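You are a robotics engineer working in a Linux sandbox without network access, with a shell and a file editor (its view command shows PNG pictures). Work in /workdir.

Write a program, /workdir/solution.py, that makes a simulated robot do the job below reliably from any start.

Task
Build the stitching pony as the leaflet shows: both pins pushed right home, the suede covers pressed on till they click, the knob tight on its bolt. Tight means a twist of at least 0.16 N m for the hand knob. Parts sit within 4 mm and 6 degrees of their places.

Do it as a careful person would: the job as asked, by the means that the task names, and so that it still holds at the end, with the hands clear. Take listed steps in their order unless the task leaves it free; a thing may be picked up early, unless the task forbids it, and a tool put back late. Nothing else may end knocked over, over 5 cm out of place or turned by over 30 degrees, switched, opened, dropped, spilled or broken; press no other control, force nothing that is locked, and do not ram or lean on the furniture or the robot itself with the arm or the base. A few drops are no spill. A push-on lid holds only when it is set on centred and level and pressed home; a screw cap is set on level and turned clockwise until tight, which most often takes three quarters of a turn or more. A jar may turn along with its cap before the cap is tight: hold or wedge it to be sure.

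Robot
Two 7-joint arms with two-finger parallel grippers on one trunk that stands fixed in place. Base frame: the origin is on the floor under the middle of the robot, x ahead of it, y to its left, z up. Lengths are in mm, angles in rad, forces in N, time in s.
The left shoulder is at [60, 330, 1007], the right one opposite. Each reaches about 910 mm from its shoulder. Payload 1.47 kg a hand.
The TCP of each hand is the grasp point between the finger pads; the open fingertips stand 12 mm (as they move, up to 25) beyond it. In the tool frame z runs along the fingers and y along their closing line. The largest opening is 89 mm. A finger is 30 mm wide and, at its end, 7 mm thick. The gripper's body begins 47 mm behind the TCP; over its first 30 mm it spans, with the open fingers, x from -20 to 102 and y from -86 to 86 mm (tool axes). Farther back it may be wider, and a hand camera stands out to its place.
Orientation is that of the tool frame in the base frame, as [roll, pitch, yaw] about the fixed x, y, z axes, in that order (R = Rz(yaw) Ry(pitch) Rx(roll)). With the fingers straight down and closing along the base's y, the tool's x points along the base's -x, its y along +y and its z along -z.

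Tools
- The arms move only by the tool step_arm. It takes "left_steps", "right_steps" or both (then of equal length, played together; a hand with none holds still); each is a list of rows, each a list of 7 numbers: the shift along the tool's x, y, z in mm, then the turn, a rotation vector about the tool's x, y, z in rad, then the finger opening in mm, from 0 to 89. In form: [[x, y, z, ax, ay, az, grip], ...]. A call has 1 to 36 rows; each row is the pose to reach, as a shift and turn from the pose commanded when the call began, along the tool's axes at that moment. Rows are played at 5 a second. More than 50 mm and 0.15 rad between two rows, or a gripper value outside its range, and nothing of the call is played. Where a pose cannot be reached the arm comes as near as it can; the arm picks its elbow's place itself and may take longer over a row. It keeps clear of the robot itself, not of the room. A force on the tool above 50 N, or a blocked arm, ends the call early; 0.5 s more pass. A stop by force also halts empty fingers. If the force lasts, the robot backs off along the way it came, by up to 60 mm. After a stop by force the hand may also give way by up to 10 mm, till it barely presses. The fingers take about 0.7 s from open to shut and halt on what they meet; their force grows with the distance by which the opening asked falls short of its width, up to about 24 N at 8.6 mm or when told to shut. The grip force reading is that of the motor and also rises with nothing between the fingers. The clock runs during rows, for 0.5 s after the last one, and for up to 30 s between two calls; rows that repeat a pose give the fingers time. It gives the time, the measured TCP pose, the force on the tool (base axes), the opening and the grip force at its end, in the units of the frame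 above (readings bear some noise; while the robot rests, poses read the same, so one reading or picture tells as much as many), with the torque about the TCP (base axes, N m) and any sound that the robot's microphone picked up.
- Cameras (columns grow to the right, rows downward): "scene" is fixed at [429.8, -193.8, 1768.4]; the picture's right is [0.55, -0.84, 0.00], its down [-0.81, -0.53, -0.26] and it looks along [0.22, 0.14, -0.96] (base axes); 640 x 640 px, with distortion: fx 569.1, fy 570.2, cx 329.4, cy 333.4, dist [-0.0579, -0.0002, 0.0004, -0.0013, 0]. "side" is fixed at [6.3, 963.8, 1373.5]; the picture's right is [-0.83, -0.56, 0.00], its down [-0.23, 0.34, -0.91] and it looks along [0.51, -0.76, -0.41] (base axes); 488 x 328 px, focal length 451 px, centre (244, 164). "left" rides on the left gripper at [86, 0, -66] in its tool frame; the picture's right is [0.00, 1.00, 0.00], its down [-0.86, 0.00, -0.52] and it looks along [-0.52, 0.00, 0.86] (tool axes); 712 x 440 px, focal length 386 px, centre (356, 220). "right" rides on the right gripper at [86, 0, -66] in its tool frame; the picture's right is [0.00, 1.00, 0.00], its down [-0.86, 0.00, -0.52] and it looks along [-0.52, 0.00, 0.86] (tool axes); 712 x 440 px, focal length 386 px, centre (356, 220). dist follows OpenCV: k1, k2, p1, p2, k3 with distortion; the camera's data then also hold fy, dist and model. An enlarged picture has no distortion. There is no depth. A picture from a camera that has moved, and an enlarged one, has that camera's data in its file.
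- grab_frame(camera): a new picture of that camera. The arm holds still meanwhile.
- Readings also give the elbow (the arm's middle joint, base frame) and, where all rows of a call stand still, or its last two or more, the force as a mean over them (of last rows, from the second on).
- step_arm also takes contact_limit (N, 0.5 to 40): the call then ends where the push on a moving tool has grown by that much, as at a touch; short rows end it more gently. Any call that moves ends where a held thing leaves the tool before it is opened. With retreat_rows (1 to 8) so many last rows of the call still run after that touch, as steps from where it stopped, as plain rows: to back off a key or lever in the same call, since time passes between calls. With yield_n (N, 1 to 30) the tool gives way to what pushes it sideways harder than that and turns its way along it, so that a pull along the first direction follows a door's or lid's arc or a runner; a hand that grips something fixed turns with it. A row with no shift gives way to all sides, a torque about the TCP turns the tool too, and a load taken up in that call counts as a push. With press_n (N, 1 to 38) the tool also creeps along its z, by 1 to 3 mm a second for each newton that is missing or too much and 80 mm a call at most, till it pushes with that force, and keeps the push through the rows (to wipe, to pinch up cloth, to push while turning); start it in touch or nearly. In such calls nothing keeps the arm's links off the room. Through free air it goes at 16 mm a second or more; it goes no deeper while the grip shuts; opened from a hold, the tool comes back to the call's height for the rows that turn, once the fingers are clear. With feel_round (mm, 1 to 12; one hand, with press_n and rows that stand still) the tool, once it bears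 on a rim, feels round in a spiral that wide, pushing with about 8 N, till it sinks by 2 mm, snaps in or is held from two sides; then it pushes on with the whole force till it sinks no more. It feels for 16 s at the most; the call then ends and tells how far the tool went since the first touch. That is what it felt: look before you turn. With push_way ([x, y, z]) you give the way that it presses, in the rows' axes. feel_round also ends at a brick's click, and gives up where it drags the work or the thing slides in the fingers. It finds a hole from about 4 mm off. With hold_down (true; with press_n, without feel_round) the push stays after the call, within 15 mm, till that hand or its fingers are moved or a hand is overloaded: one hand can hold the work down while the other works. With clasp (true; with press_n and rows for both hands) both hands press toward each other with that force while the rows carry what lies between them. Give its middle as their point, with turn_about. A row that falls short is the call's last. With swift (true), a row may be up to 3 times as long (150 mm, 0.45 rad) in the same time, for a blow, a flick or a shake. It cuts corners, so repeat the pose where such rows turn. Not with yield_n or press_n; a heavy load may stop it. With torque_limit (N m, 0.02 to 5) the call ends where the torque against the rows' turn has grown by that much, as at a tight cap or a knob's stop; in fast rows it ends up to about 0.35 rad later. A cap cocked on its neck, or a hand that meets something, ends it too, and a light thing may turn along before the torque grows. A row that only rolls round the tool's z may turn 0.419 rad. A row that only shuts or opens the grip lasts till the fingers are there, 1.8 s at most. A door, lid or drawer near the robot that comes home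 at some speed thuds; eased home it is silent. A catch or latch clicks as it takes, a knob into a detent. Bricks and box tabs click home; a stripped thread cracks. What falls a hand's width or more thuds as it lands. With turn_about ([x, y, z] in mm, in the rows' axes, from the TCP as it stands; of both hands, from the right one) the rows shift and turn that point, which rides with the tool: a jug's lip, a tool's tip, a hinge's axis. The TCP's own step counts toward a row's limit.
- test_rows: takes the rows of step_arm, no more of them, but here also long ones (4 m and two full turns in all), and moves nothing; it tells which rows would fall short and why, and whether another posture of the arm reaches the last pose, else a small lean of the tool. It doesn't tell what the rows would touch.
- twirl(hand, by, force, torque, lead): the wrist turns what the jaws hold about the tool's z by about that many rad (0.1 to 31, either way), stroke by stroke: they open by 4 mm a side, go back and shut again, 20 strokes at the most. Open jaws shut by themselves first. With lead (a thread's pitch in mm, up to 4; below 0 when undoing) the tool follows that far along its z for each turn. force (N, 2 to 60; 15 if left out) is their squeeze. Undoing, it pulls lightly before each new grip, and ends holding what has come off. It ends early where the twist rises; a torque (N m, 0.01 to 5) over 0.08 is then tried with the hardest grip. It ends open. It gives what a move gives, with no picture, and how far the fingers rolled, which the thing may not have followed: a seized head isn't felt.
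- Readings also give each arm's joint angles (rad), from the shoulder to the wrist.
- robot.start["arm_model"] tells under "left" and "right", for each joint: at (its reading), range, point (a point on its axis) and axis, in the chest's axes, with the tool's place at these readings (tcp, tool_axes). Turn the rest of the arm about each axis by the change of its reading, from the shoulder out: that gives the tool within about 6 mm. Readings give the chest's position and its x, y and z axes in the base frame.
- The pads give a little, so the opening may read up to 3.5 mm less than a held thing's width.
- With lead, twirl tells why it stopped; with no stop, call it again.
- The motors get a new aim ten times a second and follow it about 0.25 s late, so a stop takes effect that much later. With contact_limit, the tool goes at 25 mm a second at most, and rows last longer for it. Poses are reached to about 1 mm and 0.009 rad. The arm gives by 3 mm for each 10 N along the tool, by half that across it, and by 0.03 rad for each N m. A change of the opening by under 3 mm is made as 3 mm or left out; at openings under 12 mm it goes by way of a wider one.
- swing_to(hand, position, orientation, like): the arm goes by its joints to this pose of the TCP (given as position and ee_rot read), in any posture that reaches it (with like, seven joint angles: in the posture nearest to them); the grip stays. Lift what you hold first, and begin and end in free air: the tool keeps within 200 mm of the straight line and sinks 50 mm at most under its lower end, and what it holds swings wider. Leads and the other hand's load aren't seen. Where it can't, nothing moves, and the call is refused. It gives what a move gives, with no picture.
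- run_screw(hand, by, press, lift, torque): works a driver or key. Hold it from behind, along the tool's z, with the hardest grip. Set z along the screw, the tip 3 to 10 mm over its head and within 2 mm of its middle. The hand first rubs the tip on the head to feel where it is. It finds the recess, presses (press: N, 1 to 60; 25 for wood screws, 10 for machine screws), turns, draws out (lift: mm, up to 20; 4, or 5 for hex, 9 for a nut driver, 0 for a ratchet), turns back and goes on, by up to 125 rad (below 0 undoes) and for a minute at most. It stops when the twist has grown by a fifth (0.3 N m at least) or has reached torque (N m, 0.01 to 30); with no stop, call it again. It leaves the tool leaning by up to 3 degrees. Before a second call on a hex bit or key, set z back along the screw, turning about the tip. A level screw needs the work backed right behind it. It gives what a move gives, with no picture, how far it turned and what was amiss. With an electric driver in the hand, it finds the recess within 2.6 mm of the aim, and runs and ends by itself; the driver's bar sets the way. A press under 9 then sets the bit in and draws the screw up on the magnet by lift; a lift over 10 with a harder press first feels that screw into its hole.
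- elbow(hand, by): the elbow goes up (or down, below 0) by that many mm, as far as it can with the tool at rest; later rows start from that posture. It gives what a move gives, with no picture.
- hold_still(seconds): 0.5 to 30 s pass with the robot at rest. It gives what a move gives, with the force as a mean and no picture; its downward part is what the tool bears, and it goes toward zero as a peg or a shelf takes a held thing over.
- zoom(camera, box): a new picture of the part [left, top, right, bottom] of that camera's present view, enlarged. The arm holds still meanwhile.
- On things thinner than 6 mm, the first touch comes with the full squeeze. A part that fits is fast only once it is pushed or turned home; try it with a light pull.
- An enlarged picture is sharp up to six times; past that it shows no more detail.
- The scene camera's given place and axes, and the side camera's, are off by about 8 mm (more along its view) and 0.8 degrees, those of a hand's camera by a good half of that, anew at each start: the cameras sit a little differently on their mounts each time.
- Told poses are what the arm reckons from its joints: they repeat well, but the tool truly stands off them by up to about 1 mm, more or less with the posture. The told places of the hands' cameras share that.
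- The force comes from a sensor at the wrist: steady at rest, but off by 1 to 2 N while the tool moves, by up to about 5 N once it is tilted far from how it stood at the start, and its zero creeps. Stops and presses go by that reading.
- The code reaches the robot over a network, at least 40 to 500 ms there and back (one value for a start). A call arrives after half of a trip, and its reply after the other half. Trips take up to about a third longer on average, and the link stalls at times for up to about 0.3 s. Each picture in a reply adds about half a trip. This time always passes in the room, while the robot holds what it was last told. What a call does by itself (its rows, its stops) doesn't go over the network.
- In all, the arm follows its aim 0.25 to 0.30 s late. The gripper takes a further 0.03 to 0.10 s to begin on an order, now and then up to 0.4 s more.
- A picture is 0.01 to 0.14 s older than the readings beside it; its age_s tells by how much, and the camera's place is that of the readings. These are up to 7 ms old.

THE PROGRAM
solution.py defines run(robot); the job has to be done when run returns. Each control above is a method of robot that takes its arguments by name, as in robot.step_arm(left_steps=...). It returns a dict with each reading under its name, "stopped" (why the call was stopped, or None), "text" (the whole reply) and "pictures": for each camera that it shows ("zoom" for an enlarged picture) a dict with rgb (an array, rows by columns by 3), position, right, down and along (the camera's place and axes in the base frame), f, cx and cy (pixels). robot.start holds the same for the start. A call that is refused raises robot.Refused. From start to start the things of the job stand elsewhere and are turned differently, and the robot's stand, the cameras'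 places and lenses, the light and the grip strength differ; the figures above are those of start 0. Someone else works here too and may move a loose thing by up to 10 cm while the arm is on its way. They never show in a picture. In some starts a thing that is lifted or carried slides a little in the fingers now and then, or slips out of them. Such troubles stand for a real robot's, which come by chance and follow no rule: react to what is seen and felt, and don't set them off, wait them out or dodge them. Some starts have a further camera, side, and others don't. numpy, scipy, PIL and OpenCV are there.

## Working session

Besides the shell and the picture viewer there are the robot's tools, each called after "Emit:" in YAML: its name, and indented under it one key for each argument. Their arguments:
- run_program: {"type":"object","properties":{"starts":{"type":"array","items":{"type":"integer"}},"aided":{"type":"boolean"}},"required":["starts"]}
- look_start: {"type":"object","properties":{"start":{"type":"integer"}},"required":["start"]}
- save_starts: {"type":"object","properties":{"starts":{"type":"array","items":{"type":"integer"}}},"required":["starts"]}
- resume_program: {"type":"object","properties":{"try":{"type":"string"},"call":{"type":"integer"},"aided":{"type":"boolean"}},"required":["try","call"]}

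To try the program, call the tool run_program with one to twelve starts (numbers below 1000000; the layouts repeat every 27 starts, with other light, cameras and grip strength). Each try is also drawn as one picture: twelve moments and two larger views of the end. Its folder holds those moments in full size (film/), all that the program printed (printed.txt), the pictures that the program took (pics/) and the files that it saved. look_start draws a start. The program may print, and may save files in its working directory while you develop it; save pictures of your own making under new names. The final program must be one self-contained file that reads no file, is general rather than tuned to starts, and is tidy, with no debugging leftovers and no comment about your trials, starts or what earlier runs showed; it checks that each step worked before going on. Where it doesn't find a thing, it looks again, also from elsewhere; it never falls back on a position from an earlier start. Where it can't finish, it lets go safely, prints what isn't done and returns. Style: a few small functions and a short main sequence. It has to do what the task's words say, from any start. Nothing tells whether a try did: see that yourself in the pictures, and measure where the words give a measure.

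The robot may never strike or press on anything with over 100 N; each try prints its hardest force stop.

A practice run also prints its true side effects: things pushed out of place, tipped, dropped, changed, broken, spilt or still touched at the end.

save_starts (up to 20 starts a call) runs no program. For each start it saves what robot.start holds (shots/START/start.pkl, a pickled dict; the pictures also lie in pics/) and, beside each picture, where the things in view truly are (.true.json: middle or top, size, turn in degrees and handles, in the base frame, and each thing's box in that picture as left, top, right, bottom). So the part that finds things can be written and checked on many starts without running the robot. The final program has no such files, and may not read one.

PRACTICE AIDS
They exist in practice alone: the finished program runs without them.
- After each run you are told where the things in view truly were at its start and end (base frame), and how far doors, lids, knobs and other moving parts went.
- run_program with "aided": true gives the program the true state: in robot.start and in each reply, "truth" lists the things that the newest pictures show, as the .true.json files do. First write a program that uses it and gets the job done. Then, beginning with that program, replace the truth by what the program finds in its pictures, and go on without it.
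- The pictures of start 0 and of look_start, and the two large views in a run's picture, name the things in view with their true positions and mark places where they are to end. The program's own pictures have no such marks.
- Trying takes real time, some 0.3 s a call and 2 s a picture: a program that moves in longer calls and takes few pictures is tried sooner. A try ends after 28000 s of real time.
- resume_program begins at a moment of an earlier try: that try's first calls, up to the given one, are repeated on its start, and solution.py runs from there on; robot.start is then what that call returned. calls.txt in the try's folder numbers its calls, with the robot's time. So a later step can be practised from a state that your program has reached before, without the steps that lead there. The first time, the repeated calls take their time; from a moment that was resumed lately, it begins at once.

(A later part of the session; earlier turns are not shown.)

```bash
cd /workdir; cat src/a_geometry.py src/b_parts.py
```

```text
import functools
import itertools

import cv2
import numpy as np
from scipy.linalg import block_diag
from scipy.spatial import ConvexHull
from scipy.spatial.distance import cdist
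from scipy.spatial.transform import Rotation

# ---------------------------------------------------------------- geometry

X, Y, Z = np.eye(3)
rad = np.radians
norm = np.linalg.norm


def unit(v):
    v = np.asarray(v, float)
    return v / np.maximum(norm(v, axis=-1, keepdims=True), 1e-12)


def pose(R=np.eye(3), p=(0, 0, 0)):
    T = np.eye(4)
    T[:3, :3], T[:3, 3] = R, p
    return T


def shift(*p):
    return pose(p=np.ravel(p))


def turn(vector, about=(0, 0, 0)):
    R = Rotation.from_rotvec(vector).as_matrix()
    return pose(R, about - R @ about)


def inv(T):
    return pose(T[:3, :3].T, -T[:3, :3].T @ T[:3, 3])


def apply(T, points):
    return np.asarray(points) @ T[:3, :3].T + T[:3, 3]


def rotvec(T):
    return Rotation.from_matrix(T[:3, :3]).as_rotvec()


def frame(z, x, p=(0, 0, 0)):
    """The pose at p with this z axis and its x axis as near to x as can be."""
    z = unit(z)
    y = unit(np.cross(z, np.asarray(x) + [1e-7, 2e-7, 3e-7]))
    return pose(np.c_[np.cross(y, z), y, z], p)


def blend(A, B, share):
    D = inv(A) @ B
    return A @ pose(turn(rotvec(D) * share)[:3, :3], D[:3, 3] * share)


def box(xs, ys, zs):
    return np.array(list(itertools.product(xs, ys, zs)), float)


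def ring(radius, z, sides=24):
    a = np.arange(sides) * 2 * np.pi / sides
    return np.c_[radius * np.cos(a), radius * np.sin(a), np.full(sides, z)]


def lathe(*profile):
    return np.vstack([ring(radius, z) for radius, z in profile])


def prism(profile, half):
    return np.array([(x, y, z) for x, z in profile for y in (-half, half)], float)


def mark(loop, normal, at):
    """The outline of a hole in the face with this normal."""
    return apply(frame(normal, Y, at), loop), np.asarray(normal, float)


def oblong(a, b):
    return np.array([(-a, -b, 0), (a, -b, 0), (a, b, 0), (-a, b, 0)], float)


class Shape:
    """A union of convex solids, with marks (outlines of holes) on their faces."""

    def __init__(self, solids, marks=(), step=3.0):
        self.hulls = [ConvexHull(s) for s in solids]
        self.planes = [np.unique(h.equations.round(5), axis=0) for h in self.hulls]
        self.corners = np.vstack(solids)
        self.low, self.high = self.corners.min(0), self.corners.max(0)
        self.middle, self.radius = (self.low + self.high) / 2, norm(self.high - self.low) / 2
        self.marks, self.step = marks, step

    def edges(self):
        """Rows of point, tangent, the normals on both sides, and whether the edge is sharp."""
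        lines = [line for hull in self.hulls for line in self._hull_lines(hull)]
        edges = self._real(self._sample(lines, self.step))
        lines = [(a, b, n, n, 1) for loop, n in self.marks for a, b in zip(loop, np.roll(loop, 1, 0))]
        return np.vstack([edges, self._sample(lines, self.step)]) if lines else edges

    def skin(self):
        """Points spread over the surface."""
        step = max(self.step, 4.0)
        skin = np.vstack([h.points[h.vertices] for h in self.hulls] + [self._skin(h, step) for h in self.hulls])
        skin = skin[self.distance(skin) > -0.3]
        return skin[np.sort(np.unique((skin / step).round(), axis=0, return_index=True)[1])]

    @staticmethod
    def _hull_lines(hull):
        for i, others in enumerate(hull.neighbors):
            for k, j in enumerate(others):
                n, m = hull.equations[i, :3], hull.equations[j, :3]
                if j > i and n @ m < 0.9999:
                    yield (*hull.points[np.delete(hull.simplices[i], k)], n, m, n @ m < 0.9)

    @staticmethod
    def _sample(lines, step):
        rows = []
        for a, b, n, m, sharp in lines:
            count = max(1, round(norm(b - a) / step))
            rows += [np.r_[a + (b - a) * (k + 0.5) / count, unit(b - a), n, m, sharp] for k in range(count)]
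        return np.array(rows)

    def _real(self, edges):
        """Leave out the seams where two solids meet flush."""
        p, n, m = edges[:, :3], edges[:, 6:9], edges[:, 9:12]
        cos = (n * m).sum(1, keepdims=True)
        shut_n = self.distance(p + 0.1 * n - 0.3 * unit(m - cos * n)) < 0
        shut_m = self.distance(p + 0.1 * m - 0.3 * unit(n - cos * m)) < 0
        hollow = self.distance(p + 0.3 * unit(n + m)) < 0
        return edges[~(shut_n | shut_m) | (hollow & (shut_n != shut_m))]

    @staticmethod
    def _skin(hull, step):
        points = []
        for a, b, c in hull.points[hull.simplices]:
            n = int(max(norm(b - a), norm(c - a), norm(c - b)) / step) + 1
            u, v = np.triu_indices(n + 1)
            points.append(a + np.outer(u / n, b - a) + np.outer(1 - v / n, c - a))
        return np.vstack(points)

    def distance(self, points):
        """A lower bound on the distance from the shape, below zero inside it."""
        return np.min([(planes[:, :3] @ points.T + planes[:, 3:]).max(0) for planes in self.planes], axis=0)

    def hides(self, points, eye, margin=-0.25):
        """Whether the shape, grown by the margin, lies between each point and the eye."""
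        hidden = np.zeros(len(points), bool)
        for planes in self.planes:
            a = planes[:, :3] @ points.T + planes[:, 3:] - margin
            b = (planes[:, :3] @ eye + planes[:, 3] - margin)[:, None]
            t = a / np.where(np.abs(a - b) < 1e-9, 1e-9, a - b)
            enter = np.where((a > 0) & (b <= 0), t, 0).max(0)
            leave = np.where((a <= 0) & (b > 0), t, 1).min(0)
            hidden |= (enter < leave) & ~((a > 0) & (b > 0)).any(0)
        return hidden

    def outline(self, eye):
        """The edge samples that show from the eye."""
        e = self.edges
        sight = unit(eye - e[:, :3])
        a, b = (sight * e[:, 6:9]).sum(1), (sight * e[:, 9:12]).sum(1)
        e = e[((a > 0) != (b > 0)) | ((e[:, 12] > 0) & (np.minimum(a, b) > 0.12))]
        return e[~self.hides(e[:, :3], eye)]


class Balls:
    """A union of spheres, to stand for an arm."""

    def __init__(self, centres, radii):
        self.centres, self.radii = centres, radii
        self.low, self.high = (centres - radii[:, None]).min(0), (centres + radii[:, None]).max(0)
        self.middle, self.radius = (self.low + self.high) / 2, norm(self.high - self.low) / 2

    def distance(self, points):
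        return (cdist(self.centres, points) - self.radii[:, None]).min(0)

    def hides(self, points, eye, margin=0.0):
        sight, offset = points - eye, self.centres - eye
        along = offset @ unit(sight).T
        aside = (offset**2).sum(1)[:, None] - along**2
        return ((aside < (self.radii[:, None] + margin) ** 2) & (along > 0) & (along < norm(sight, axis=1))).any(0)


class Thing:
    def __init__(self, kind, T, shape=None):
        self.kind, self.T, self.shape = kind, T, shape or SHAPES[kind]

    @property
    def middle(self):
        return apply(self.T, self.shape.middle)

    def at(self, T):
        return Thing(self.kind, T, self.shape)

    def hides(self, points, eye, margin):
        back = inv(self.T)
        return self.shape.hides(apply(back, points), apply(back, eye), margin)


def gap(points, things, cap=30.0, table=True):
    """How far the points are from the things and the table, up to the cap."""
    flat = points.reshape(-1, 3)
    gaps = np.minimum(flat[:, 2] - TABLE if table else np.full(len(flat), cap), cap)
    low, high = flat.min(0), flat.max(0)
    for thing in things:
        shape, middle = thing.shape, thing.middle
        if norm(np.clip(middle, low, high) - middle) < shape.radius + cap:
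            local = (flat - thing.T[:3, 3]) @ thing.T[:3, :3]
            inside = np.abs(local - shape.middle) < (shape.high - shape.low) / 2 + cap
            near = np.flatnonzero(inside[:, 0] & inside[:, 1] & inside[:, 2])
            if len(near):
                gaps[near] = np.minimum(gaps[near], shape.distance(local[near]))
    return gaps.reshape(points.shape[:-1])


def carry(poses, points):
    """The points at each of the poses."""
    poses = np.asarray(poses)
    return points @ np.swapaxes(poses[..., :3, :3], -1, -2) + poses[..., None, :3, 3]


# ---------------------------------------------------------------- the parts and the gripper (mm)

TABLE = 740.0
SIDES = (1, -1)
HALF_TURN = turn(np.pi * Z)


def block(x, y, dx, dy, top, foot=9):
    return box((x - dx / 2, x + dx / 2), (y - dy / 2, y + dy / 2), (foot, top))


def walls(x, y, outer, inner, top, foot=9):
    (a, b), (c, d) = outer, inner
    return [block(x, y + s * (b + d) / 4, a, (b - d) / 2, top, foot) for s in SIDES] + [
        block(x + s * (a + c) / 4, y, (a - c) / 2, d, top, foot) for s in SIDES]


def cradle(x, y, slot, floor):
    return [block(x, y, 8, slot + 8, floor)] + [block(x, y + s * (slot / 2 + 2), 8, 4, floor + 6, floor) for s in SIDES]


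def bores(radius, x, y, z):
    return [mark(ring(radius, 0, 12), s * X, (s * x, k * y, z)) for s in SIDES for k in SIDES]


SHAPES = {
    "base": Shape(
        [block(0, 0, 260, 90, 18, 0), *walls(0, 0, (87.1, 75.5), (63.3, 50.7), 57.9, 18)]
        + [block(s * 23.55, 0, 16.2, 50.7, 25.8, 18) for s in SIDES],
        [mark(ring(5.1, 0, 12), Z, (-100, 0, 18)), mark(ring(19, 0), Z, (100, 0, 18))]
        + [mark(ring(5, 0, 12), s * k * X, (s * x, -12 * s, 43)) for s in SIDES for k, x in ((1, 43.55), (-1, 31.65))]),
    "spacer": Shape([np.r_[block(0, 0, 30, 50, 56, 4), block(0, 0, 28, 48, 0, 0)]], bores(4.8, 15, 12, 25)),
    "jaw": Shape(
        [np.r_[block(0, 0, 16, 50, 130, 4), block(0, 0, 13.4, 47.4, 0, 0)],
         prism([(-8, 130), (8, 130), (22, 164), (22, 170), (6, 170), (-8, 146)], 25),
         np.r_[block(14, 0, 8, 48, 188.5, 170), block(14, 0, 5, 46, 190, 190)]],
        bores(4.8, 8, 12, 17) + [mark(oblong(5.3, 5.3), s * X, (s * 8, 0, 100)) for s in SIDES]),
    "pin": Shape([lathe((8, -20), (9, -19), (9, 0)), lathe((4, 0), (4, 66.5), (1.8, 74))], step=2),
    "cover": Shape([block(0, 0, 14.5, 54.5, 24.4, 0)], [mark(oblong(24.4, 4.5), -Z, (0, 0, 0))], step=2),
    "bolt": Shape([lathe((10, -10), (11, -9), (11, 0)), block(0, 0, 10.1, 10.1, 12, 0),
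                   lathe((4, 12), (4, 84.5), (3, 85.5))], step=2),
    "washer": Shape([lathe((13.7, -2.8), (13.7, 2.8))], [mark(ring(4.6, 0), s * Z, s * 2.8 * Z) for s in SIDES], step=2),
    "knob": Shape(
        [lathe((9.5, 0), (9.5, 10)), lathe((15.7, 10), (15.7, 27))]
        + [np.r_[ring(4, 10.1, 16), ring(4, 26.9, 16)] + p for p in ring(14, 0, 6)],
        [mark(ring(4.2, 0), Z, 27 * Z), mark(ring(4.2, 0), -Z, 0 * Z)], step=2),
    "post": Shape([lathe((4.2, 0), (5, 0.8), (5, 69.2), (4.2, 70))], step=2),
    "wax": Shape([lathe((17.5, 0), (17.9, 1), (17.9, 24), (16, 26))], step=2),
    "reel": Shape([lathe((16.8, 0), (18.5, 2.7), (18.5, 43.3), (16.8, 46))],
                  [mark(ring(r, 0), s * Z, (23 + 23 * s) * Z) for r in (5.4, 9.2) for s in SIDES], step=2),
    "jaw board": Shape(
        [block(0, 0, 240, 260, 9, 0), *walls(-70, 85, (34, 68), (18, 52), 37), *walls(20, 85, (34, 68), (18, 52), 37),
         block(85, 85, 7, 40, 19), block(85, 0, 7, 40, 19), *cradle(-70, -25, 9, 20), *cradle(-20, -25, 9, 20),
         *cradle(-40, -95, 12, 19), *cradle(15, -95, 9, 20)], step=5),
    "parts board": Shape(
        [block(0, 0, 240, 260, 9, 0), *walls(-75, -15, (15, 37), (7, 29), 16), block(0, -15, 7, 7, 15),
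         block(80, -15, 28, 28, 29), block(80, 85, 8, 8, 15), *cradle(13, -95, 9, 20), *cradle(63, -95, 9, 20)], step=5),
}


def fingertip(width):
    """How far the fingertips stand beyond the TCP: they swing forward as they shut."""
    return np.sqrt(55**2 - (width / 2 - 9) ** 2) - 30.2


def pads(width):
    """The finger plates and their pads, as the hand's own camera sees them."""
    tip, arc = fingertip(width), np.linspace(0, np.pi / 2, 5)
    solids = []
    for half, end, ys in ((16, tip, (2, 6)), (15, tip - 1, (0, 2))):
        rim = [(s * (half - 5 + 5 * np.cos(a)), end - 5 + 5 * np.sin(a)) for s in SIDES for a in arc]
        rim += [(s * half, tip - 41) for s in SIDES]
        solids += [np.array([(x, s * (width / 2 + y), z) for x, z in rim for y in ys]) for s in SIDES]
    return solids


@functools.cache
def fingers(width):
    tip, y = fingertip(width), width / 2
    solids = pads(width)
    for s in SIDES:
        solids += [box((-8.5, 8.5), (s * (y + 6), s * (y + 11)), (tip - 41, tip - 6)),
                   box((-14, 14), (s * (y + 3), s * (y + 20)), (tip - 56, tip - 37))]
    return Shape(solids)


@functools.cache
def palm(width):
    tip, y = fingertip(width), width / 2
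    links = [np.r_[box((-14, 14), (s * (y + 3), s * (y + 34)), (tip - 68, tip - 52)),
                   box((-9, 9), (s * 15, s * (y + 41)), (-97, -78))] for s in SIDES]
    body = np.r_[box((-20, 30), (-40, 40), (-47,)), box((-26, 32), (-52, 52), (-80,)), ring(41, -150, 12)]
    camera = prism([(73, -72), (96, -59), (109, -84), (85, -100)], 15)
    strut = prism([(33, -115), (33, -128), (86, -94), (80, -85)], 6)
    wrist = np.r_[ring(41, -150, 12), ring(41, -200, 12)]
    return Shape([*links, body, camera, strut, wrist, box((-57, -28), (-18, 18), (-122, -78))], step=10)


@functools.cache
def hand_points(width, sparse=False):
    """Points on the gripper, and the extra room that each should keep."""
    sets = [s.skin if not sparse else s.skin[np.unique((s.skin / k).round(), axis=0, return_index=True)[1]]
            for s, k in ((fingers(width), 16), (palm(width), 40))]
    return np.vstack(sets), np.r_[np.zeros(len(sets[0])), np.full(len(sets[1]), 3.0)]
```

```bash
cd /workdir; cat src/c_vision.py src/e_kinematics.py dev/build.py dev/core0.py dev/fit0.py dev/show.py; cat solution.py | head -50
```

```text
# ---------------------------------------------------------------- fitting shapes to pictures

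class View:
    """A picture without distortion. Its lens is a Thing whose pose corrects the camera's told place."""

    def __init__(self, picture, lens, blockers=()):
        self.rgb, self.f, self.lens, self.blockers = picture["rgb"], picture["f"], lens, list(blockers)
        self.centre = np.array([picture["cx"], picture["cy"]]) - 0.5
        axes = np.c_[picture["right"], picture["down"], picture["along"]]
        self.told = pose(Rotation.from_matrix(axes).as_matrix(), picture["position"])
        self.levels = [cv2.GaussianBlur(self.rgb.astype(np.float32), (0, 0), 0.7)]
        for _ in range(3):
            self.levels.append(cv2.pyrDown(self.levels[-1]))

    @property
    def T(self):
        return self.told @ self.lens.T

    @property
    def eye(self):
        return self.T[:3, 3]

    def project(self, points):
        local = apply(inv(self.T), points)
        return self.f * local[..., :2] / np.maximum(local[..., 2:], 1) + self.centre, local[..., 2]

    def rays(self, pixels):
        flat = (np.asarray(pixels) - self.centre) / self.f
        return unit(np.concatenate([flat, np.ones_like(flat[..., :1])], -1)) @ self.T[:3, :3].T

    def covers(self, pixels, border=0):
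        height, width = self.rgb.shape[:2]
        u, v = pixels[..., 0], pixels[..., 1]
        return (u > border) & (v > border) & (u < width - 1 - border) & (v < height - 1 - border)


def in_sight(points, eye, things, margin=1.0):
    """Which points no thing hides from the eye."""
    seen, centre = np.ones(len(points), bool), points.mean(0)
    spread, sight = norm(points - centre, axis=1).max(), centre - eye
    for thing in things:
        nearest = eye + sight * np.clip((thing.middle - eye) @ sight / (sight @ sight), 0, 1)
        if norm(thing.middle - nearest) < thing.shape.radius + spread + margin:
            seen &= ~thing.hides(points, eye, margin)
    return seen


def edge_offsets(view, pixels, tangents, reach):
    """How far (px) across each pixel's tangent the likeliest edge lies, and how sure that is."""
    level = int(np.clip(np.log2(reach / 6), 0, 3))
    scale, normals = 2**level, tangents[:, ::-1] * [1, -1]
    count = int(2 * reach / scale) + 3
    steps = np.arange(-count, count + 1) / 2
    lines = pixels[:, None] / scale + steps[:, None] * normals[:, None]
    profile = sum(cv2.remap(view.levels[level], (lines + k * tangents[:, None]).astype(np.float32), None,
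                            cv2.INTER_CUBIC, borderMode=cv2.BORDER_REPLICATE) for k in (-1.5, 0, 1.5)) / 3
    slope = norm((profile[:, 2:] - profile[:, :-2]) / (profile.mean(1, keepdims=True) + 25), axis=2)
    before, here, after, steps = slope[:, :-2], slope[:, 1:-1], slope[:, 2:], steps[2:-2]
    merit = ((here >= after) & (here > before)) * np.sqrt(here) * np.exp(-(steps * scale / reach) ** 2)
    best = np.arange(len(pixels)), merit.argmax(1)
    a, b, c = before[best], here[best], after[best]
    offsets = steps[best[1]] + np.clip((a - c) / np.minimum(a - 2 * b + c, -1e-6), -1, 1) / 4
    return offsets * scale, np.clip((b - 0.02) / 0.06, 0, 1) * (merit[best] > 0)


def match_edges(view, thing, reach, others):
    """For the thing's edges in sight: point, direction across, offset (mm), sureness and pixel size (mm)."""
    edges = thing.shape.outline(apply(inv(thing.T), view.eye))
    points = apply(thing.T, edges[:, :3])
    pixels, depth = view.project(points)
    keep = view.covers(pixels, 4) & (depth > 20)
    if keep.sum() > 2:
        keep &= in_sight(points, view.eye, others)
    if keep.sum() < 3:
        return None
    points, pixels, size = points[keep], pixels[keep], depth[keep] / view.f
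    tangents = unit(view.project(points + 0.1 * edges[keep, 3:6] @ thing.T[:3, :3].T)[0] - pixels)
    offsets, sure = edge_offsets(view, pixels, tangents, max(2.5, reach / np.median(size)))
    normals = tangents[:, ::-1] * [1, -1]
    across = np.c_[normals, -((pixels - view.centre) * normals).sum(1) / view.f] @ view.T[:3, :3].T
    return points, across, offsets * size, sure, size


def trust(turns, shifts, T=np.eye(4)):
    """The weight of a pose that is known to these standard deviations along the axes of T."""
    R = np.kron(np.eye(2), T[:3, :3])
    return R @ np.diag(np.r_[np.ones(3) * turns, np.ones(3) * shifts] ** -2.0) @ R.T


LOOSE = trust(0.15, 10)
LEVEL = trust((0.001, 0.001, 0.2), (10, 10, 0.7))
MOUNT = trust(0.015, 8)


def fit(free, views, reaches, others=()):
    """Move the free things and lenses, given with their trust, until their edges lie on the pictures' edges."""
    slots = {thing: slice(6 * k, 6 * k + 6) for k, thing in enumerate(free)}
    starts, prior = {thing: thing.at(thing.T) for thing in free}, block_diag(*free.values())
    bodies = [thing for thing in free if thing.kind != "lens"]
    for reach in reaches:
        rows = [np.zeros((1, len(prior) + 2))]
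        for view in views:
            own = [(t, []) for t in getattr(view, "marks", ()) if view.lens in free]
            for thing, rest in own + [(t, [o for o in (*others, *bodies, *view.blockers) if o is not t]) for t in bodies]:
                if found := match_edges(view, thing, reach, rest):
                    points, across, offsets, sure, size = found
                    row = np.zeros((len(points), len(prior)))
                    if thing in free:
                        row[:, slots[thing]] = np.c_[np.cross(points - thing.middle, across), across]
                    if view.lens in free:
                        R = view.told[:3, :3]
                        row[:, slots[view.lens]] = -np.c_[np.cross(points - view.eye, across) @ R, across @ R]
                    rows.append(np.c_[row, offsets, 0.1 * sure / (0.2**2 + size**2)])
        rows = np.vstack(rows)
        J, offsets, weights = rows[:, :-2], rows[:, -2], rows[:, -1]
        moved = np.concatenate([np.r_[rotvec(t.T @ inv(s.T)), t.middle - s.middle] for t, s in starts.items()])
        step = np.zeros(len(prior))
        for share in (1, 0.6, 0.4, 0.25, 0.25):
            JW = J.T * (weights / (1 + ((offsets - J @ step) / (reach * share)) ** 2) ** 2)
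            step = np.linalg.solve(JW @ J + prior, JW @ offsets - prior @ moved)
        for thing, slot in slots.items():
            thing.T = shift(step[slot][3:]) @ turn(step[slot][:3], thing.middle) @ thing.T


def agreement(thing, views, others=()):
    """The share of the thing's edges in sight that the pictures confirm."""
    marks = [np.zeros(5)]
    for view in views:
        if found := match_edges(view, thing, 1.2, [o for o in (*others, *view.blockers) if o is not thing]):
            _, _, offsets, sure, size = found
            marks.append(sure * np.exp(-((offsets / (0.6 + size)) ** 2)))
    return np.concatenate(marks).mean()


# ---------------------------------------------------------------- the arms' kinematics

UPPER, FORE, WRIST = np.array([52.5, 0, 293]), np.array([-77.5, 0, 342.5]), np.array([-76, 0, 246.8])
FLANGE = np.diag([-1.0, -1.0, 1.0])
CAMERA = frame([-0.5173, 0, 0.8558], Y, [86, 0, -66])


def about_z(angle):
    c, s, o = np.cos(angle), np.sin(angle), np.zeros_like(angle)
    return np.stack([c, -s, o, s, c, o, o, o, o + 1], -1).reshape(np.shape(angle) + (3, 3))


def about_y(angle):
    c, s, o = np.cos(angle), np.sin(angle), np.zeros_like(angle)
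    return np.stack([c, o, s, o, o + 1, o, -s, o, c], -1).reshape(np.shape(angle) + (3, 3))


class Chain:
    RADII = np.array([62, 62, 65, 65, 55, 52, 48, 48, 48, 48, 48, 48, 50, 48, 46, 44], float)

    def __init__(self, model, chest):
        self.shoulder = np.add(model["point"][0], chest)
        self.low, self.high = np.array(model["range"]).T
        self.signs = np.where(np.arange(7) % 2, 1, np.sign(model["axis"][0][2]))

    def forward(self, joints):
        """The tool's poses, and the centres of the balls that cover the links."""
        q = np.moveaxis(joints * self.signs, -1, 0)
        upper = about_z(q[0]) @ about_y(q[1]) @ about_z(q[2])
        fore = upper @ about_y(q[3])
        hand = fore @ about_z(q[4]) @ about_y(q[5])
        elbow = self.shoulder + upper @ UPPER
        wrist = elbow + fore @ FORE
        tools = np.tile(np.eye(4), q[0].shape + (1, 1))
        tools[..., :3, :3], tools[..., :3, 3] = hand @ about_z(q[6]) @ FLANGE, wrist + hand @ WRIST
        balls = [self.shoulder + upper @ (0, 0, z) for z in (90, 190)]
        balls += [elbow + upper @ (0, 30 * s, 0) for s in SIDES] + [elbow + fore @ (-77.5, 0, z) for z in (70, 150)]
        balls += [wrist + hand @ (0, y * s, 0) - fore @ (0, 0, z) for s in SIDES for y, z in ((25, 130), (45, 65), (45, 0))]
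        balls += [wrist + hand @ p for p in ((0, 0, 0), (-40, 0, 10), (-76, 0, 0), (-76, 0, 45))]
        return tools, np.stack(balls, -2)

    def inverse(self, T):
        """All postures that give the tool this pose, on a grid over the last joint."""
        q7 = np.linspace(-2.9, 2.9, 160)
        hand = T[:3, :3] @ FLANGE @ about_z(-q7)
        wrist = T[:3, 3] - self.shoulder - hand @ WRIST
        cos = ((wrist**2).sum(1) - UPPER @ UPPER - FORE @ FORE) / (2 * norm(UPPER) * norm(FORE))
        q4 = np.arccos(unit(UPPER) @ unit(FORE)) + np.arccos(np.clip(cos, -1, 1))
        x, y, z = np.einsum("nij,ni->jn", hand, wrist)
        rise = (about_y(-q4) @ UPPER + FORE)[:, 2] / np.hypot(x, z)
        found = []
        for s, t in itertools.product(SIDES, SIDES):
            q6 = s * np.arccos(np.clip(rise, -1, 1)) - np.arctan2(x, z)
            q5 = np.pi - np.arctan2(y, np.cos(q6) * x + np.sin(q6) * z)
            R = hand @ about_y(-q6) @ about_z(-q5) @ about_y(-q4)
            q1, q3 = np.arctan2(t * R[:, 1, 2], t * R[:, 0, 2]), np.arctan2(t * R[:, 2, 1], -t * R[:, 2, 0])
            q = np.c_[q1, t * np.arccos(np.clip(R[:, 2, 2], -1, 1)), q3, q4, q5, q6, q7]
            found.append(q[(np.abs(cos) < 1) & (np.abs(rise) < 1)])
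        joints = (np.vstack(found) * self.signs + np.pi) % (2 * np.pi) - np.pi
        fine = ((joints > self.low + 0.12) & (joints < self.high - 0.12)).all(1)
        return joints[fine & (np.abs(joints[:, 0]) < 2) & (joints[:, 3] > 0.55) & (np.abs(joints[:, 5] - 0.5) < 1.8)]

    def strain(self, tools):
        """A quick price for tool poses near the end of the reach or pointing upward; infinite beyond it."""
        z = tools[..., :3, 2]
        axis = tools[..., :3, 3] - WRIST[2] * z - self.shoulder
        along = (axis * z).sum(-1)
        span = np.hypot(along, norm(axis - along[..., None] * z, axis=-1) + WRIST[0])
        price = np.maximum(span - 610, 0) / 20 + np.maximum(z[..., 2] + 0.3, 0) * 2 + np.maximum(-z[..., 0], 0)
        return np.where((span < 644) & (z[..., 2] < 0.3), price, np.inf)

    def awkwardness(self, joints, balls):
        limits = np.maximum(0.55 - np.minimum(joints - self.low, self.high - joints), 0).sum(-1)
        wrist = np.maximum(np.abs(joints[..., 5] - 0.6) - 1.3, 0)
        low_elbow = np.maximum(self.shoulder[2] + 90 - balls[..., 2:4, 2].mean(-1), 0)
        return 3 * limits + 2 * wrist + 3 * np.maximum(0.85 - joints[..., 3], 0) + low_elbow / 120
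import glob,sys
def source(extra=(),main=True):
    fs=sorted(glob.glob('/workdir/src/*.py'))
    if not main: fs=[f for f in fs if 'z_main' not in f]
    return ''.join(open(f).read() for f in fs)+''.join('\n\n'+open(f).read() for f in extra)
if __name__=='__main__':
    open('/workdir/solution.py','w').write(source(sys.argv[1:]))
import numpy as np, pickle, os, time
from scipy.spatial.transform import Rotation as Rot
def unit(v):
    v=np.asarray(v,float); return v/np.linalg.norm(v)
def pose(R=None,p=(0,0,0)):
    T=np.eye(4)
    if R is not None: T[:3,:3]=R
    T[:3,3]=p; return T
def inv(T): return pose(T[:3,:3].T,-T[:3,:3].T@T[:3,3])
def rv(v): return Rot.from_rotvec(v).as_matrix()
def frame(z,x):
    z=unit(z); y=unit(np.cross(z,x)); return np.c_[np.cross(y,z),y,z]
CAM=pose(np.array([[0,1,0],[-0.8558,0,-0.5173],[-0.5173,0,0.8558]]).T,[86,0,-66])
class Bot:
    def __init__(s,robot):
        s.r=robot; s.last=dict(robot.start); s.grip={'left':89,'right':89}; s.shots=[]
    def T(s,h): return pose(Rot.from_euler('xyz',s.last[h+'_ee_rot']).as_matrix(),s.last[h+'_position'])
    def call(s,n,**k):
        r=getattr(s.r,n)(**k); s.last.update(r); return r
    def move(s,h,T,grip=None,mm=45,rad=0.14,**k):
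        if grip is not None: s.grip[h]=grip
        D=inv(s.T(h))@T; w=Rot.from_matrix(D[:3,:3]).as_rotvec()
        n=int(max(1,np.ceil(np.linalg.norm(D[:3,3])/mm),np.ceil(np.linalg.norm(w)/rad)))
        rows=[[*map(float,D[:3,3]*i/n),*map(float,w*i/n),s.grip[h]] for i in range(1,n+1)]
        rows+= [rows[-1]]
        r=s.call('step_arm',**{h+'_steps':rows[:36]},**k)
        E=inv(s.T(h))@T
        print('move',h,n,'err',E[:3,3].round(1),Rot.from_matrix(E[:3,:3]).as_rotvec().round(3),r['stopped'],list(r['pictures']),s.last[h+'_joint angles'],s.last['clock'])
        return r
    def look(s,h,eye,at,xdir):
        z=unit(np.array(at,float)-eye); d=-np.array(xdir,float); d=unit(d-z*(d@z))
        C=pose(np.c_[np.cross(d,z),d,z],eye)
        return s.move(h,C@inv(CAM))
    def shot(s,cam,box=None,tag=''):
        r=s.r.zoom(camera=cam,box=box) if box else s.r.grab_frame(camera=cam)
        p=dict(r['pictures']['zoom' if box else cam]); p.update(cam=cam,tag=tag,box=box,TL=s.T('left'),TR=s.T('right'),wl=s.last['left_width'],wr=s.last['right_width'],truth=r.get('truth'))
        s.shots.append(p); return p
    def save(s,n='shots.pkl'): pickle.dump(s.shots,open(n,'wb'))
LO=np.array([-3.054,-2.024,-3.054,-0.052,-3.054,-1.658,-3.054]); HI=np.array([3.054,2.059,3.054,3.159,3.054,3.106,3.054])
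SIGN={'left':np.array([-1,1,-1,1,-1,1,-1.]),'right':np.ones(7)}
SH={'left':np.array([60,330,1007.]),'right':np.array([60,-330,1007.])}
def Rz(a):
    c,s,o=np.cos(a),np.sin(a),np.zeros_like(a); return np.stack([c,-s,o,s,c,o,o,o,o+1],-1).reshape(np.shape(a)+(3,3))
def Ry(a):
    c,s,o=np.cos(a),np.sin(a),np.zeros_like(a); return np.stack([c,o,s,o,o+1,o,-s,o,c],-1).reshape(np.shape(a)+(3,3))
FLIP=np.diag([-1.,-1,1])
def fk(h,q):
    q=np.asarray(q)*SIGN[h]
    R3=Rz(q[...,0])@Ry(q[...,1])@Rz(q[...,2]); E=SH[h]+R3@[52.5,0,293]
    R4=R3@Ry(q[...,3]); W=E+R4@[-77.5,0,342.5]
    R6=R4@Rz(q[...,4])@Ry(q[...,5]); P=W+R6@[-76,0,246.8]
    return R6@Rz(q[...,6])@FLIP,P,E,W
def ik(h,T,n=180):
    q7=np.linspace(-3,3,n); R6=T[:3,:3]@FLIP@Rz(-q7); W=T[:3,3]-SH[h]-R6@[-76,0,246.8]
    la,lb=np.hypot(52.5,293),np.hypot(77.5,342.5)
    with np.errstate(invalid='ignore'):
        q4=0.39983+np.arccos(((W**2).sum(1)-la*la-lb*lb)/(2*la*lb))
        W4=Ry(-q4)@[52.5,0,293]+[-77.5,0,342.5]; W6=np.einsum('nij,ni->nj',R6,W); out=[]
        for s in (1,-1):
            q6=-np.arctan2(W6[:,0],W6[:,2])+s*np.arccos(W4[:,2]/np.hypot(W6[:,0],W6[:,2]))
            q5=np.pi-np.arctan2(W6[:,1],np.cos(q6)*W6[:,0]+np.sin(q6)*W6[:,2])
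            R3=R6@Ry(-q6)@Rz(-q5)@Ry(-q4)
            for t in (1,-1):
                out.append(np.c_[np.arctan2(t*R3[:,1,2],t*R3[:,0,2]),t*np.arccos(R3[:,2,2]),np.arctan2(t*R3[:,2,1],-t*R3[:,2,0]),q4,q5,q6,q7])
    Q=(np.vstack(out)*SIGN[h]+np.pi)%(2*np.pi)-np.pi
    return Q[((Q>LO+.1)&(Q<HI-.1)).all(1)]
def best_q(h,T,q0):
    Q=ik(h,T)
    if not len(Q): return None,1e9
    _,_,E,W=fk(h,Q)
    c=0.15*np.abs(Q-q0).sum(1)+np.maximum(0,1100-E[:,2])/50+np.maximum(0,0.75-Q[:,3])*10+np.maximum(0,0.5-np.minimum(Q-LO,HI-Q)).sum(1)*3
    return Q[c.argmin()],c.min()
def swing(b,h,T,q=None):
    if q is None: q,c=best_q(h,T,np.array(b.last[h+'_joint angles']))
    try:
        r=b.call('swing_to',hand=h,position=T[:3,3].tolist(),orientation=Rot.from_matrix(T[:3,:3]).as_euler('xyz').tolist(),like=q.tolist())
    except b.r.Refused as e:
        print('refused',e); return False
    E=inv(b.T(h))@T
    print('swing',h,E[:3,3].round(1),'dq',np.abs(np.array(b.last[h+'_joint angles'])-q).max().round(2),r['stopped'],b.last['clock'])
    return True
def view(b,h,at,d,dist):
    z=-unit(d); q0=np.array(b.last[h+'_joint angles']); best=(None,1e9,None)
    for a in np.arange(0,6.28,0.3):
        T=pose(frame(z,[0.3,0.5,0.01])@Rz(a),np.array(at)-z*dist)@inv(CAM)
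        low=min((T@[x,y,zz,1])[2] for x,y,zz in((0,60,20),(0,-60,20),(110,0,-66),(0,90,-50),(0,-90,-50)))
        if low<830 or T[2,2]>0.05: continue
        q,c=best_q(h,T,q0)
        if c<best[1]: best=(q,c,T)
    if best[0] is None: print('no view',at,d); return False
    return swing(b,h,best[2],best[0])
import sys,pickle
exec(open('/workdir/src/a_geometry.py').read())
np.set_printoptions(precision=2,suppress=True,linewidth=170)
FIX={k:np.eye(4) for k in('left','right','scene','side')}
class View:
    def __init__(s,p):
        s.cam=p['cam']; s.rgb=p['rgb']; s.f=p['f']; s.c=np.array([p['cx'],p['cy']])-0.5; s.p=p
        s.told=pose(Rotation.from_matrix(np.c_[p['right'],p['down'],p['along']]).as_matrix(),p['position'])
        s.levels=[cv2.GaussianBlur(np.log(s.rgb.astype(np.float32)+25),(0,0),0.7)]
        for k in range(3): s.levels.append(cv2.pyrDown(s.levels[-1]))
        s.own=np.eye(4)
    @property
    def T(s): return s.told@FIX[s.cam]@s.own
    def project(s,P):
        Q=apply(inv(s.T),P); return s.f*Q[...,:2]/np.maximum(Q[...,2:],1)+s.c,Q[...,2]
    def ray(s,uv):
        return unit(np.r_[(np.array(uv)-s.c)/s.f,1])@s.T[:3,:3].T
def measure(v,shape,T,mm,others=()):
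    eye=v.T[:3,3]; e=shape.outline(apply(inv(T),eye)); P=apply(T,e[:,:3]); uv,z=v.project(P)
    H,W=v.rgb.shape[:2]; ok=(uv>4).all(1)&(uv<[W-5,H-5]).all(1)&(z>20)
    for s,S in others: ok&=~s.hides(apply(inv(S),P),apply(inv(S),eye),1.0)
    e,P,uv,z=e[ok],P[ok],uv[ok],z[ok]
    if len(e)<3: return None
    t=unit(v.project(P+e[:,3:6]@T[:3,:3].T*0.1)[0]-uv); n=t[:,::-1]*[1,-1]
    R=max(2.5,mm*v.f/np.median(z)); lev=int(np.clip(np.log2(R/6),0,3)); k=2**lev; m=int(R/k*2)+3
    s=np.arange(-m,m+1)*0.5
    prof=sum(cv2.remap(v.levels[lev],(uv[:,None,:]/k+s[None,:,None]*n[:,None,:]+o*t[:,None,:]).astype(np.float32),None,cv2.INTER_CUBIC,borderMode=cv2.BORDER_REPLICATE) for o in(-1.5,0,1.5))/3
    g=norm(prof[:,2:]-prof[:,:-2],axis=2); s=s[1:-1]
    peak=(g[:,1:-1]>=g[:,2:])&(g[:,1:-1]>g[:,:-2])
    sc=peak*np.sqrt(g[:,1:-1])*np.exp(-0.5*(s[1:-1]*k/R*1.5)**2); i=sc.argmax(1)+1; r=np.arange(len(i))
    a,b,c=g[r,i-1],g[r,i],g[r,i+1]; off=(s[i]+0.25*np.clip((a-c)/np.minimum(a-2*b+c,-1e-6),-1,1))*k
    w=np.clip((b-0.02)/0.06,0,1)*(sc.max(1)>0)
    G=np.c_[n,-((uv-v.c)*n).sum(1)/v.f]@v.T[:3,:3].T
    return P,G,off*z/v.f,w,e,z/v.f
def fit(items,views,mms,prior=None,cams=(),others=(),own=None):
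    """items: list of [shape,T,sigma6]"""
    for mm in mms:
        n=6*len(items)+6*len(cams)+(6*len(views) if own is not None else 0); Js=[];rs=[];ws=[]
        for vi,v in enumerate(views):
            for k,(sh,T,sg) in enumerate(items):
                m=measure(v,sh,T,mm,list(others)+[(a,b) for j,(a,b,_) in enumerate(items) if j!=k])
                if m is None: continue
                P,G,r,w,e,px=m; J=np.zeros((len(P),n))
                J[:,6*k:6*k+6]=np.c_[np.cross(P-apply(T,sh.middle),G),G]
                Jc=-np.c_[np.cross(P-v.T[:3,3],G)@v.T[:3,:3],G@v.T[:3,:3]]
                if v.cam in cams: o=6*len(items)+6*cams.index(v.cam); J[:,o:o+6]=Jc
                if own is not None: o=6*len(items)+6*len(cams)+6*vi; J[:,o:o+6]=Jc
                Js.append(J);rs.append(r);ws.append(w/(0.2**2+px**2)*0.1)
        J=np.vstack(Js);r=np.concatenate(rs);w=np.concatenate(ws)
        sg=np.r_[np.concatenate([i[2] for i in items]),np.tile([.01]*3+[5]*3,len(cams)),np.tile(own,len(views)) if own is not None else []]
        x0=np.r_[np.zeros(6*len(items)),np.ravel([np.r_[rotvec(FIX[c]),FIX[c][:3,3]] for c in cams]),np.ravel([np.r_[rotvec(v.own),v.own[:3,3]] for v in views]) if own is not None else []]
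        x=np.zeros(n)
        for sc in (1,.6,.4,.25,.25):
            ww=w/(1+((r-J@x)/(mm*sc))**2)**2
            x=np.linalg.solve(J.T@(J*ww[:,None])+np.diag(sg**-2.),J.T@(ww*r)-x0/sg**2)
        for k,it in enumerate(items): it[1]=shift(x[6*k+3:6*k+6])@turn(x[6*k:6*k+3],apply(it[1],it[0].middle))@it[1]
        for k,c in enumerate(cams): o=6*len(items)+6*k; FIX[c]=FIX[c]@shift(x[o+3:o+6])@turn(x[o:o+3])
        if own is not None:
            for k,v in enumerate(views): o=6*len(items)+6*len(cams)+6*k; v.own=v.own@shift(x[o+3:o+6])@turn(x[o:o+3])
    return np.median(np.abs(r-J@x)[w>0])
def draw(views,items,cols=2,w=712,out='/tmp/a.png'):
    ims=[]
    for v in views:
        k=w/v.rgb.shape[1]; im=cv2.resize(np.clip(255*(v.rgb/255.)**0.7,0,255).astype(np.uint8),None,fx=k,fy=k,interpolation=cv2.INTER_CUBIC)
        for sh,T,*_ in items:
            uv,z=v.project(apply(T,sh.outline(apply(inv(T),v.T[:3,3]))[:,:3]))
            for u in (uv+.5)*k-.5:
                if abs(u).max()<5000: cv2.circle(im,(int(u[0]*16),int(u[1]*16)),12,(0,255,0),-1,cv2.LINE_AA,4)
        ims.append(im)
    h=max(i.shape[0] for i in ims); W=np.zeros((h*((len(ims)+cols-1)//cols),cols*w,3),np.uint8)
    for k,i in enumerate(ims): W[(k//cols)*h:(k//cols)*h+i.shape[0],(k%cols)*w:(k%cols+1)*w]=i
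    cv2.imwrite(out,W[...,::-1])
def fit_shape(make,par,T,views,mms,sig,others=()):
    """shape parameters by finite differences on the solids' planes"""
    par=dict(par); keys=list(par)
    for mm in mms:
        sh=make(**par); var=[]
        for k in keys:
            s2=make(**{**par,k:par[k]+0.02}); var.append(s2.edges)
        from scipy.spatial import cKDTree
        trees=[cKDTree(np.c_[e[:,:3],np.abs(e[:,3:6])*3]) for e in var]; Js=[];rs=[];ws=[]
        for v in views:
            m=measure(v,sh,T,mm,others)
            if m is None: continue
            P,G,r,w,e,px=m; Gl=G@T[:3,:3]; cols=[]
            for t,ee in zip(trees,var):
                d,i=t.query(np.c_[e[:,:3],np.abs(e[:,3:6])*3]); D=ee[i,:3]-e[:,:3]; D-=e[:,3:6]*(D*e[:,3:6]).sum(1,keepdims=True); D[norm(D,axis=1)>0.1]=0
                cols.append((D*Gl).sum(1)/0.02)
            Js.append(np.c_[np.cross(P-apply(T,sh.middle),G),G,np.array(cols).T]);rs.append(r);ws.append(w/(0.2**2+px**2)*.1)
        J=np.vstack(Js);r=np.concatenate(rs);w=np.concatenate(ws); sg=np.r_[sig,np.full(len(keys),1.5)]; x=np.zeros(len(sg))
        for sc in (1,.6,.4,.25,.25):
            ww=w/(1+((r-J@x)/(mm*sc))**2)**2; x=np.linalg.solve(J.T@(J*ww[:,None])+np.diag(sg**-2.),J.T@(ww*r))
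        T=shift(x[3:6])@turn(x[:3],apply(T,sh.middle))@T
        for k,d in zip(keys,x[6:]): par[k]+=d
    print({k:round(float(v),2) for k,v in par.items()},'pos',T[:3,3],'rot',np.degrees(rotvec(T)),'res',np.median(np.abs(r-J@x)[w>0]).round(3))
    return par,T
def face(loop,T): return apply(T,loop),T[:3,2]
FLAT=np.array([1e-5,1e-5,.05,5,5,1e-3]); FREE=np.array([.05,.05,.05,5,5,5])
def ortho(v,T,us,vs,k=8,grid=5):
    """picture of the plane z=0 of T"""
    U,W=np.meshgrid(np.arange(us[0],us[1],1/k),np.arange(vs[1],vs[0],-1/k)); uv,_=v.project(apply(T,np.stack([U,W,0*U],-1)))
    im=cv2.remap(np.clip(255*(v.rgb/255.)**0.7,0,255).astype(np.uint8),uv.astype(np.float32),None,cv2.INTER_CUBIC)
    for u in range(int(np.ceil(us[0]/grid))*grid,us[1],grid):
        for w in range(int(np.ceil(vs[0]/grid))*grid,vs[1],grid):
            cv2.circle(im,(int((u-us[0])*k),int((vs[1]-w)*k)),1,(0,0,255),-1)
        if u%(2*grid)==0: cv2.putText(im,str(u),(int((u-us[0])*k)-8,12),0,.4,(255,0,255))
    for w in range(int(np.ceil(vs[0]/grid))*grid,vs[1],grid):
        if w%(2*grid)==0: cv2.putText(im,str(w),(0,int((vs[1]-w)*k)+4),0,.4,(255,0,255))
    return im
def hcat(ims):
    h=max(i.shape[0] for i in ims); return np.hstack([np.pad(i,((0,h-i.shape[0]),(0,4),(0,0))) for i in ims])
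def vcat(ims):
    h=max(i.shape[1] for i in ims); return np.vstack([np.pad(i,((0,4),(0,h-i.shape[1]),(0,0))) for i in ims])
def save(im,f='/tmp/a.png'): cv2.imwrite(f,im[...,::-1])
import sys,pickle,numpy as np
from PIL import Image, ImageDraw
S=pickle.load(open(sys.argv[1],'rb')); cols=int(sys.argv[2]); w=int(sys.argv[3]); sel=sys.argv[4:]
idx=[i for i,p in enumerate(S) if p['tag'] in sel or str(i) in sel]
h=max(int(S[i]['rgb'].shape[0]*w/S[i]['rgb'].shape[1]) for i in idx)
W=Image.new('RGB',(cols*w,h*((len(idx)+cols-1)//cols)))
for k,i in enumerate(idx):
    im=Image.fromarray(S[i]['rgb']); im=im.resize((w,int(im.height*w/im.width)),Image.LANCZOS)
    ImageDraw.Draw(im).text((3,3),f"{i} {S[i]['tag']}",fill=(255,0,255)); W.paste(im,((k%cols)*w,(k//cols)*h))
W.save('/tmp/a.png')
import sys; sys.path.insert(0,'/workdir/dev')
from core0 import *
def run(robot):
    b=Bot(robot)
    swing(b,'right',pose(frame([0,0,-1],[-1,0,0]),[450,-400,1050]))
    TL=pose(frame([0.5,0,-0.87],[-1,0,0]),[560,60,1000])
    swing(b,'left',TL)
    for d,dist,at,ws in ((TL[:3,0]*-1,330,-40,(89,60,30,0)),(-TL[:3,1],330,-40,(89,0)),(TL[:3,0]*-1,450,-120,(89,)),(-TL[:3,1],450,-120,(89,))):
        if view(b,'right',TL[:3,3]+TL[:3,2]*at,d,dist):
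            for w in ws:
                b.grip['left']=w; b.call('step_arm',left_steps=[[0,0,0,0,0,0,w]]*5); print(w,b.last['left_width'],b.last['left_finger_force'])
                b.shot('right',[178,110,534,330] if dist<400 else [140,86,572,354],'grip')
    for w in (89,70,50,30,15,0):
        b.grip['left']=w; b.call('step_arm',left_steps=[[0,0,0,0,0,0,w]]*5); b.shot('left',tag='own')
    swing(b,'right',pose(frame([0,0,-1],[-1,0,0]),[350,-400,1050]))
    b.shot('scene',[100,150,300,350],'scene')
    b.grip['left']=89; b.call('step_arm',left_steps=[[0,0,0,0,0,0,89]]*5)
    b.save()
```

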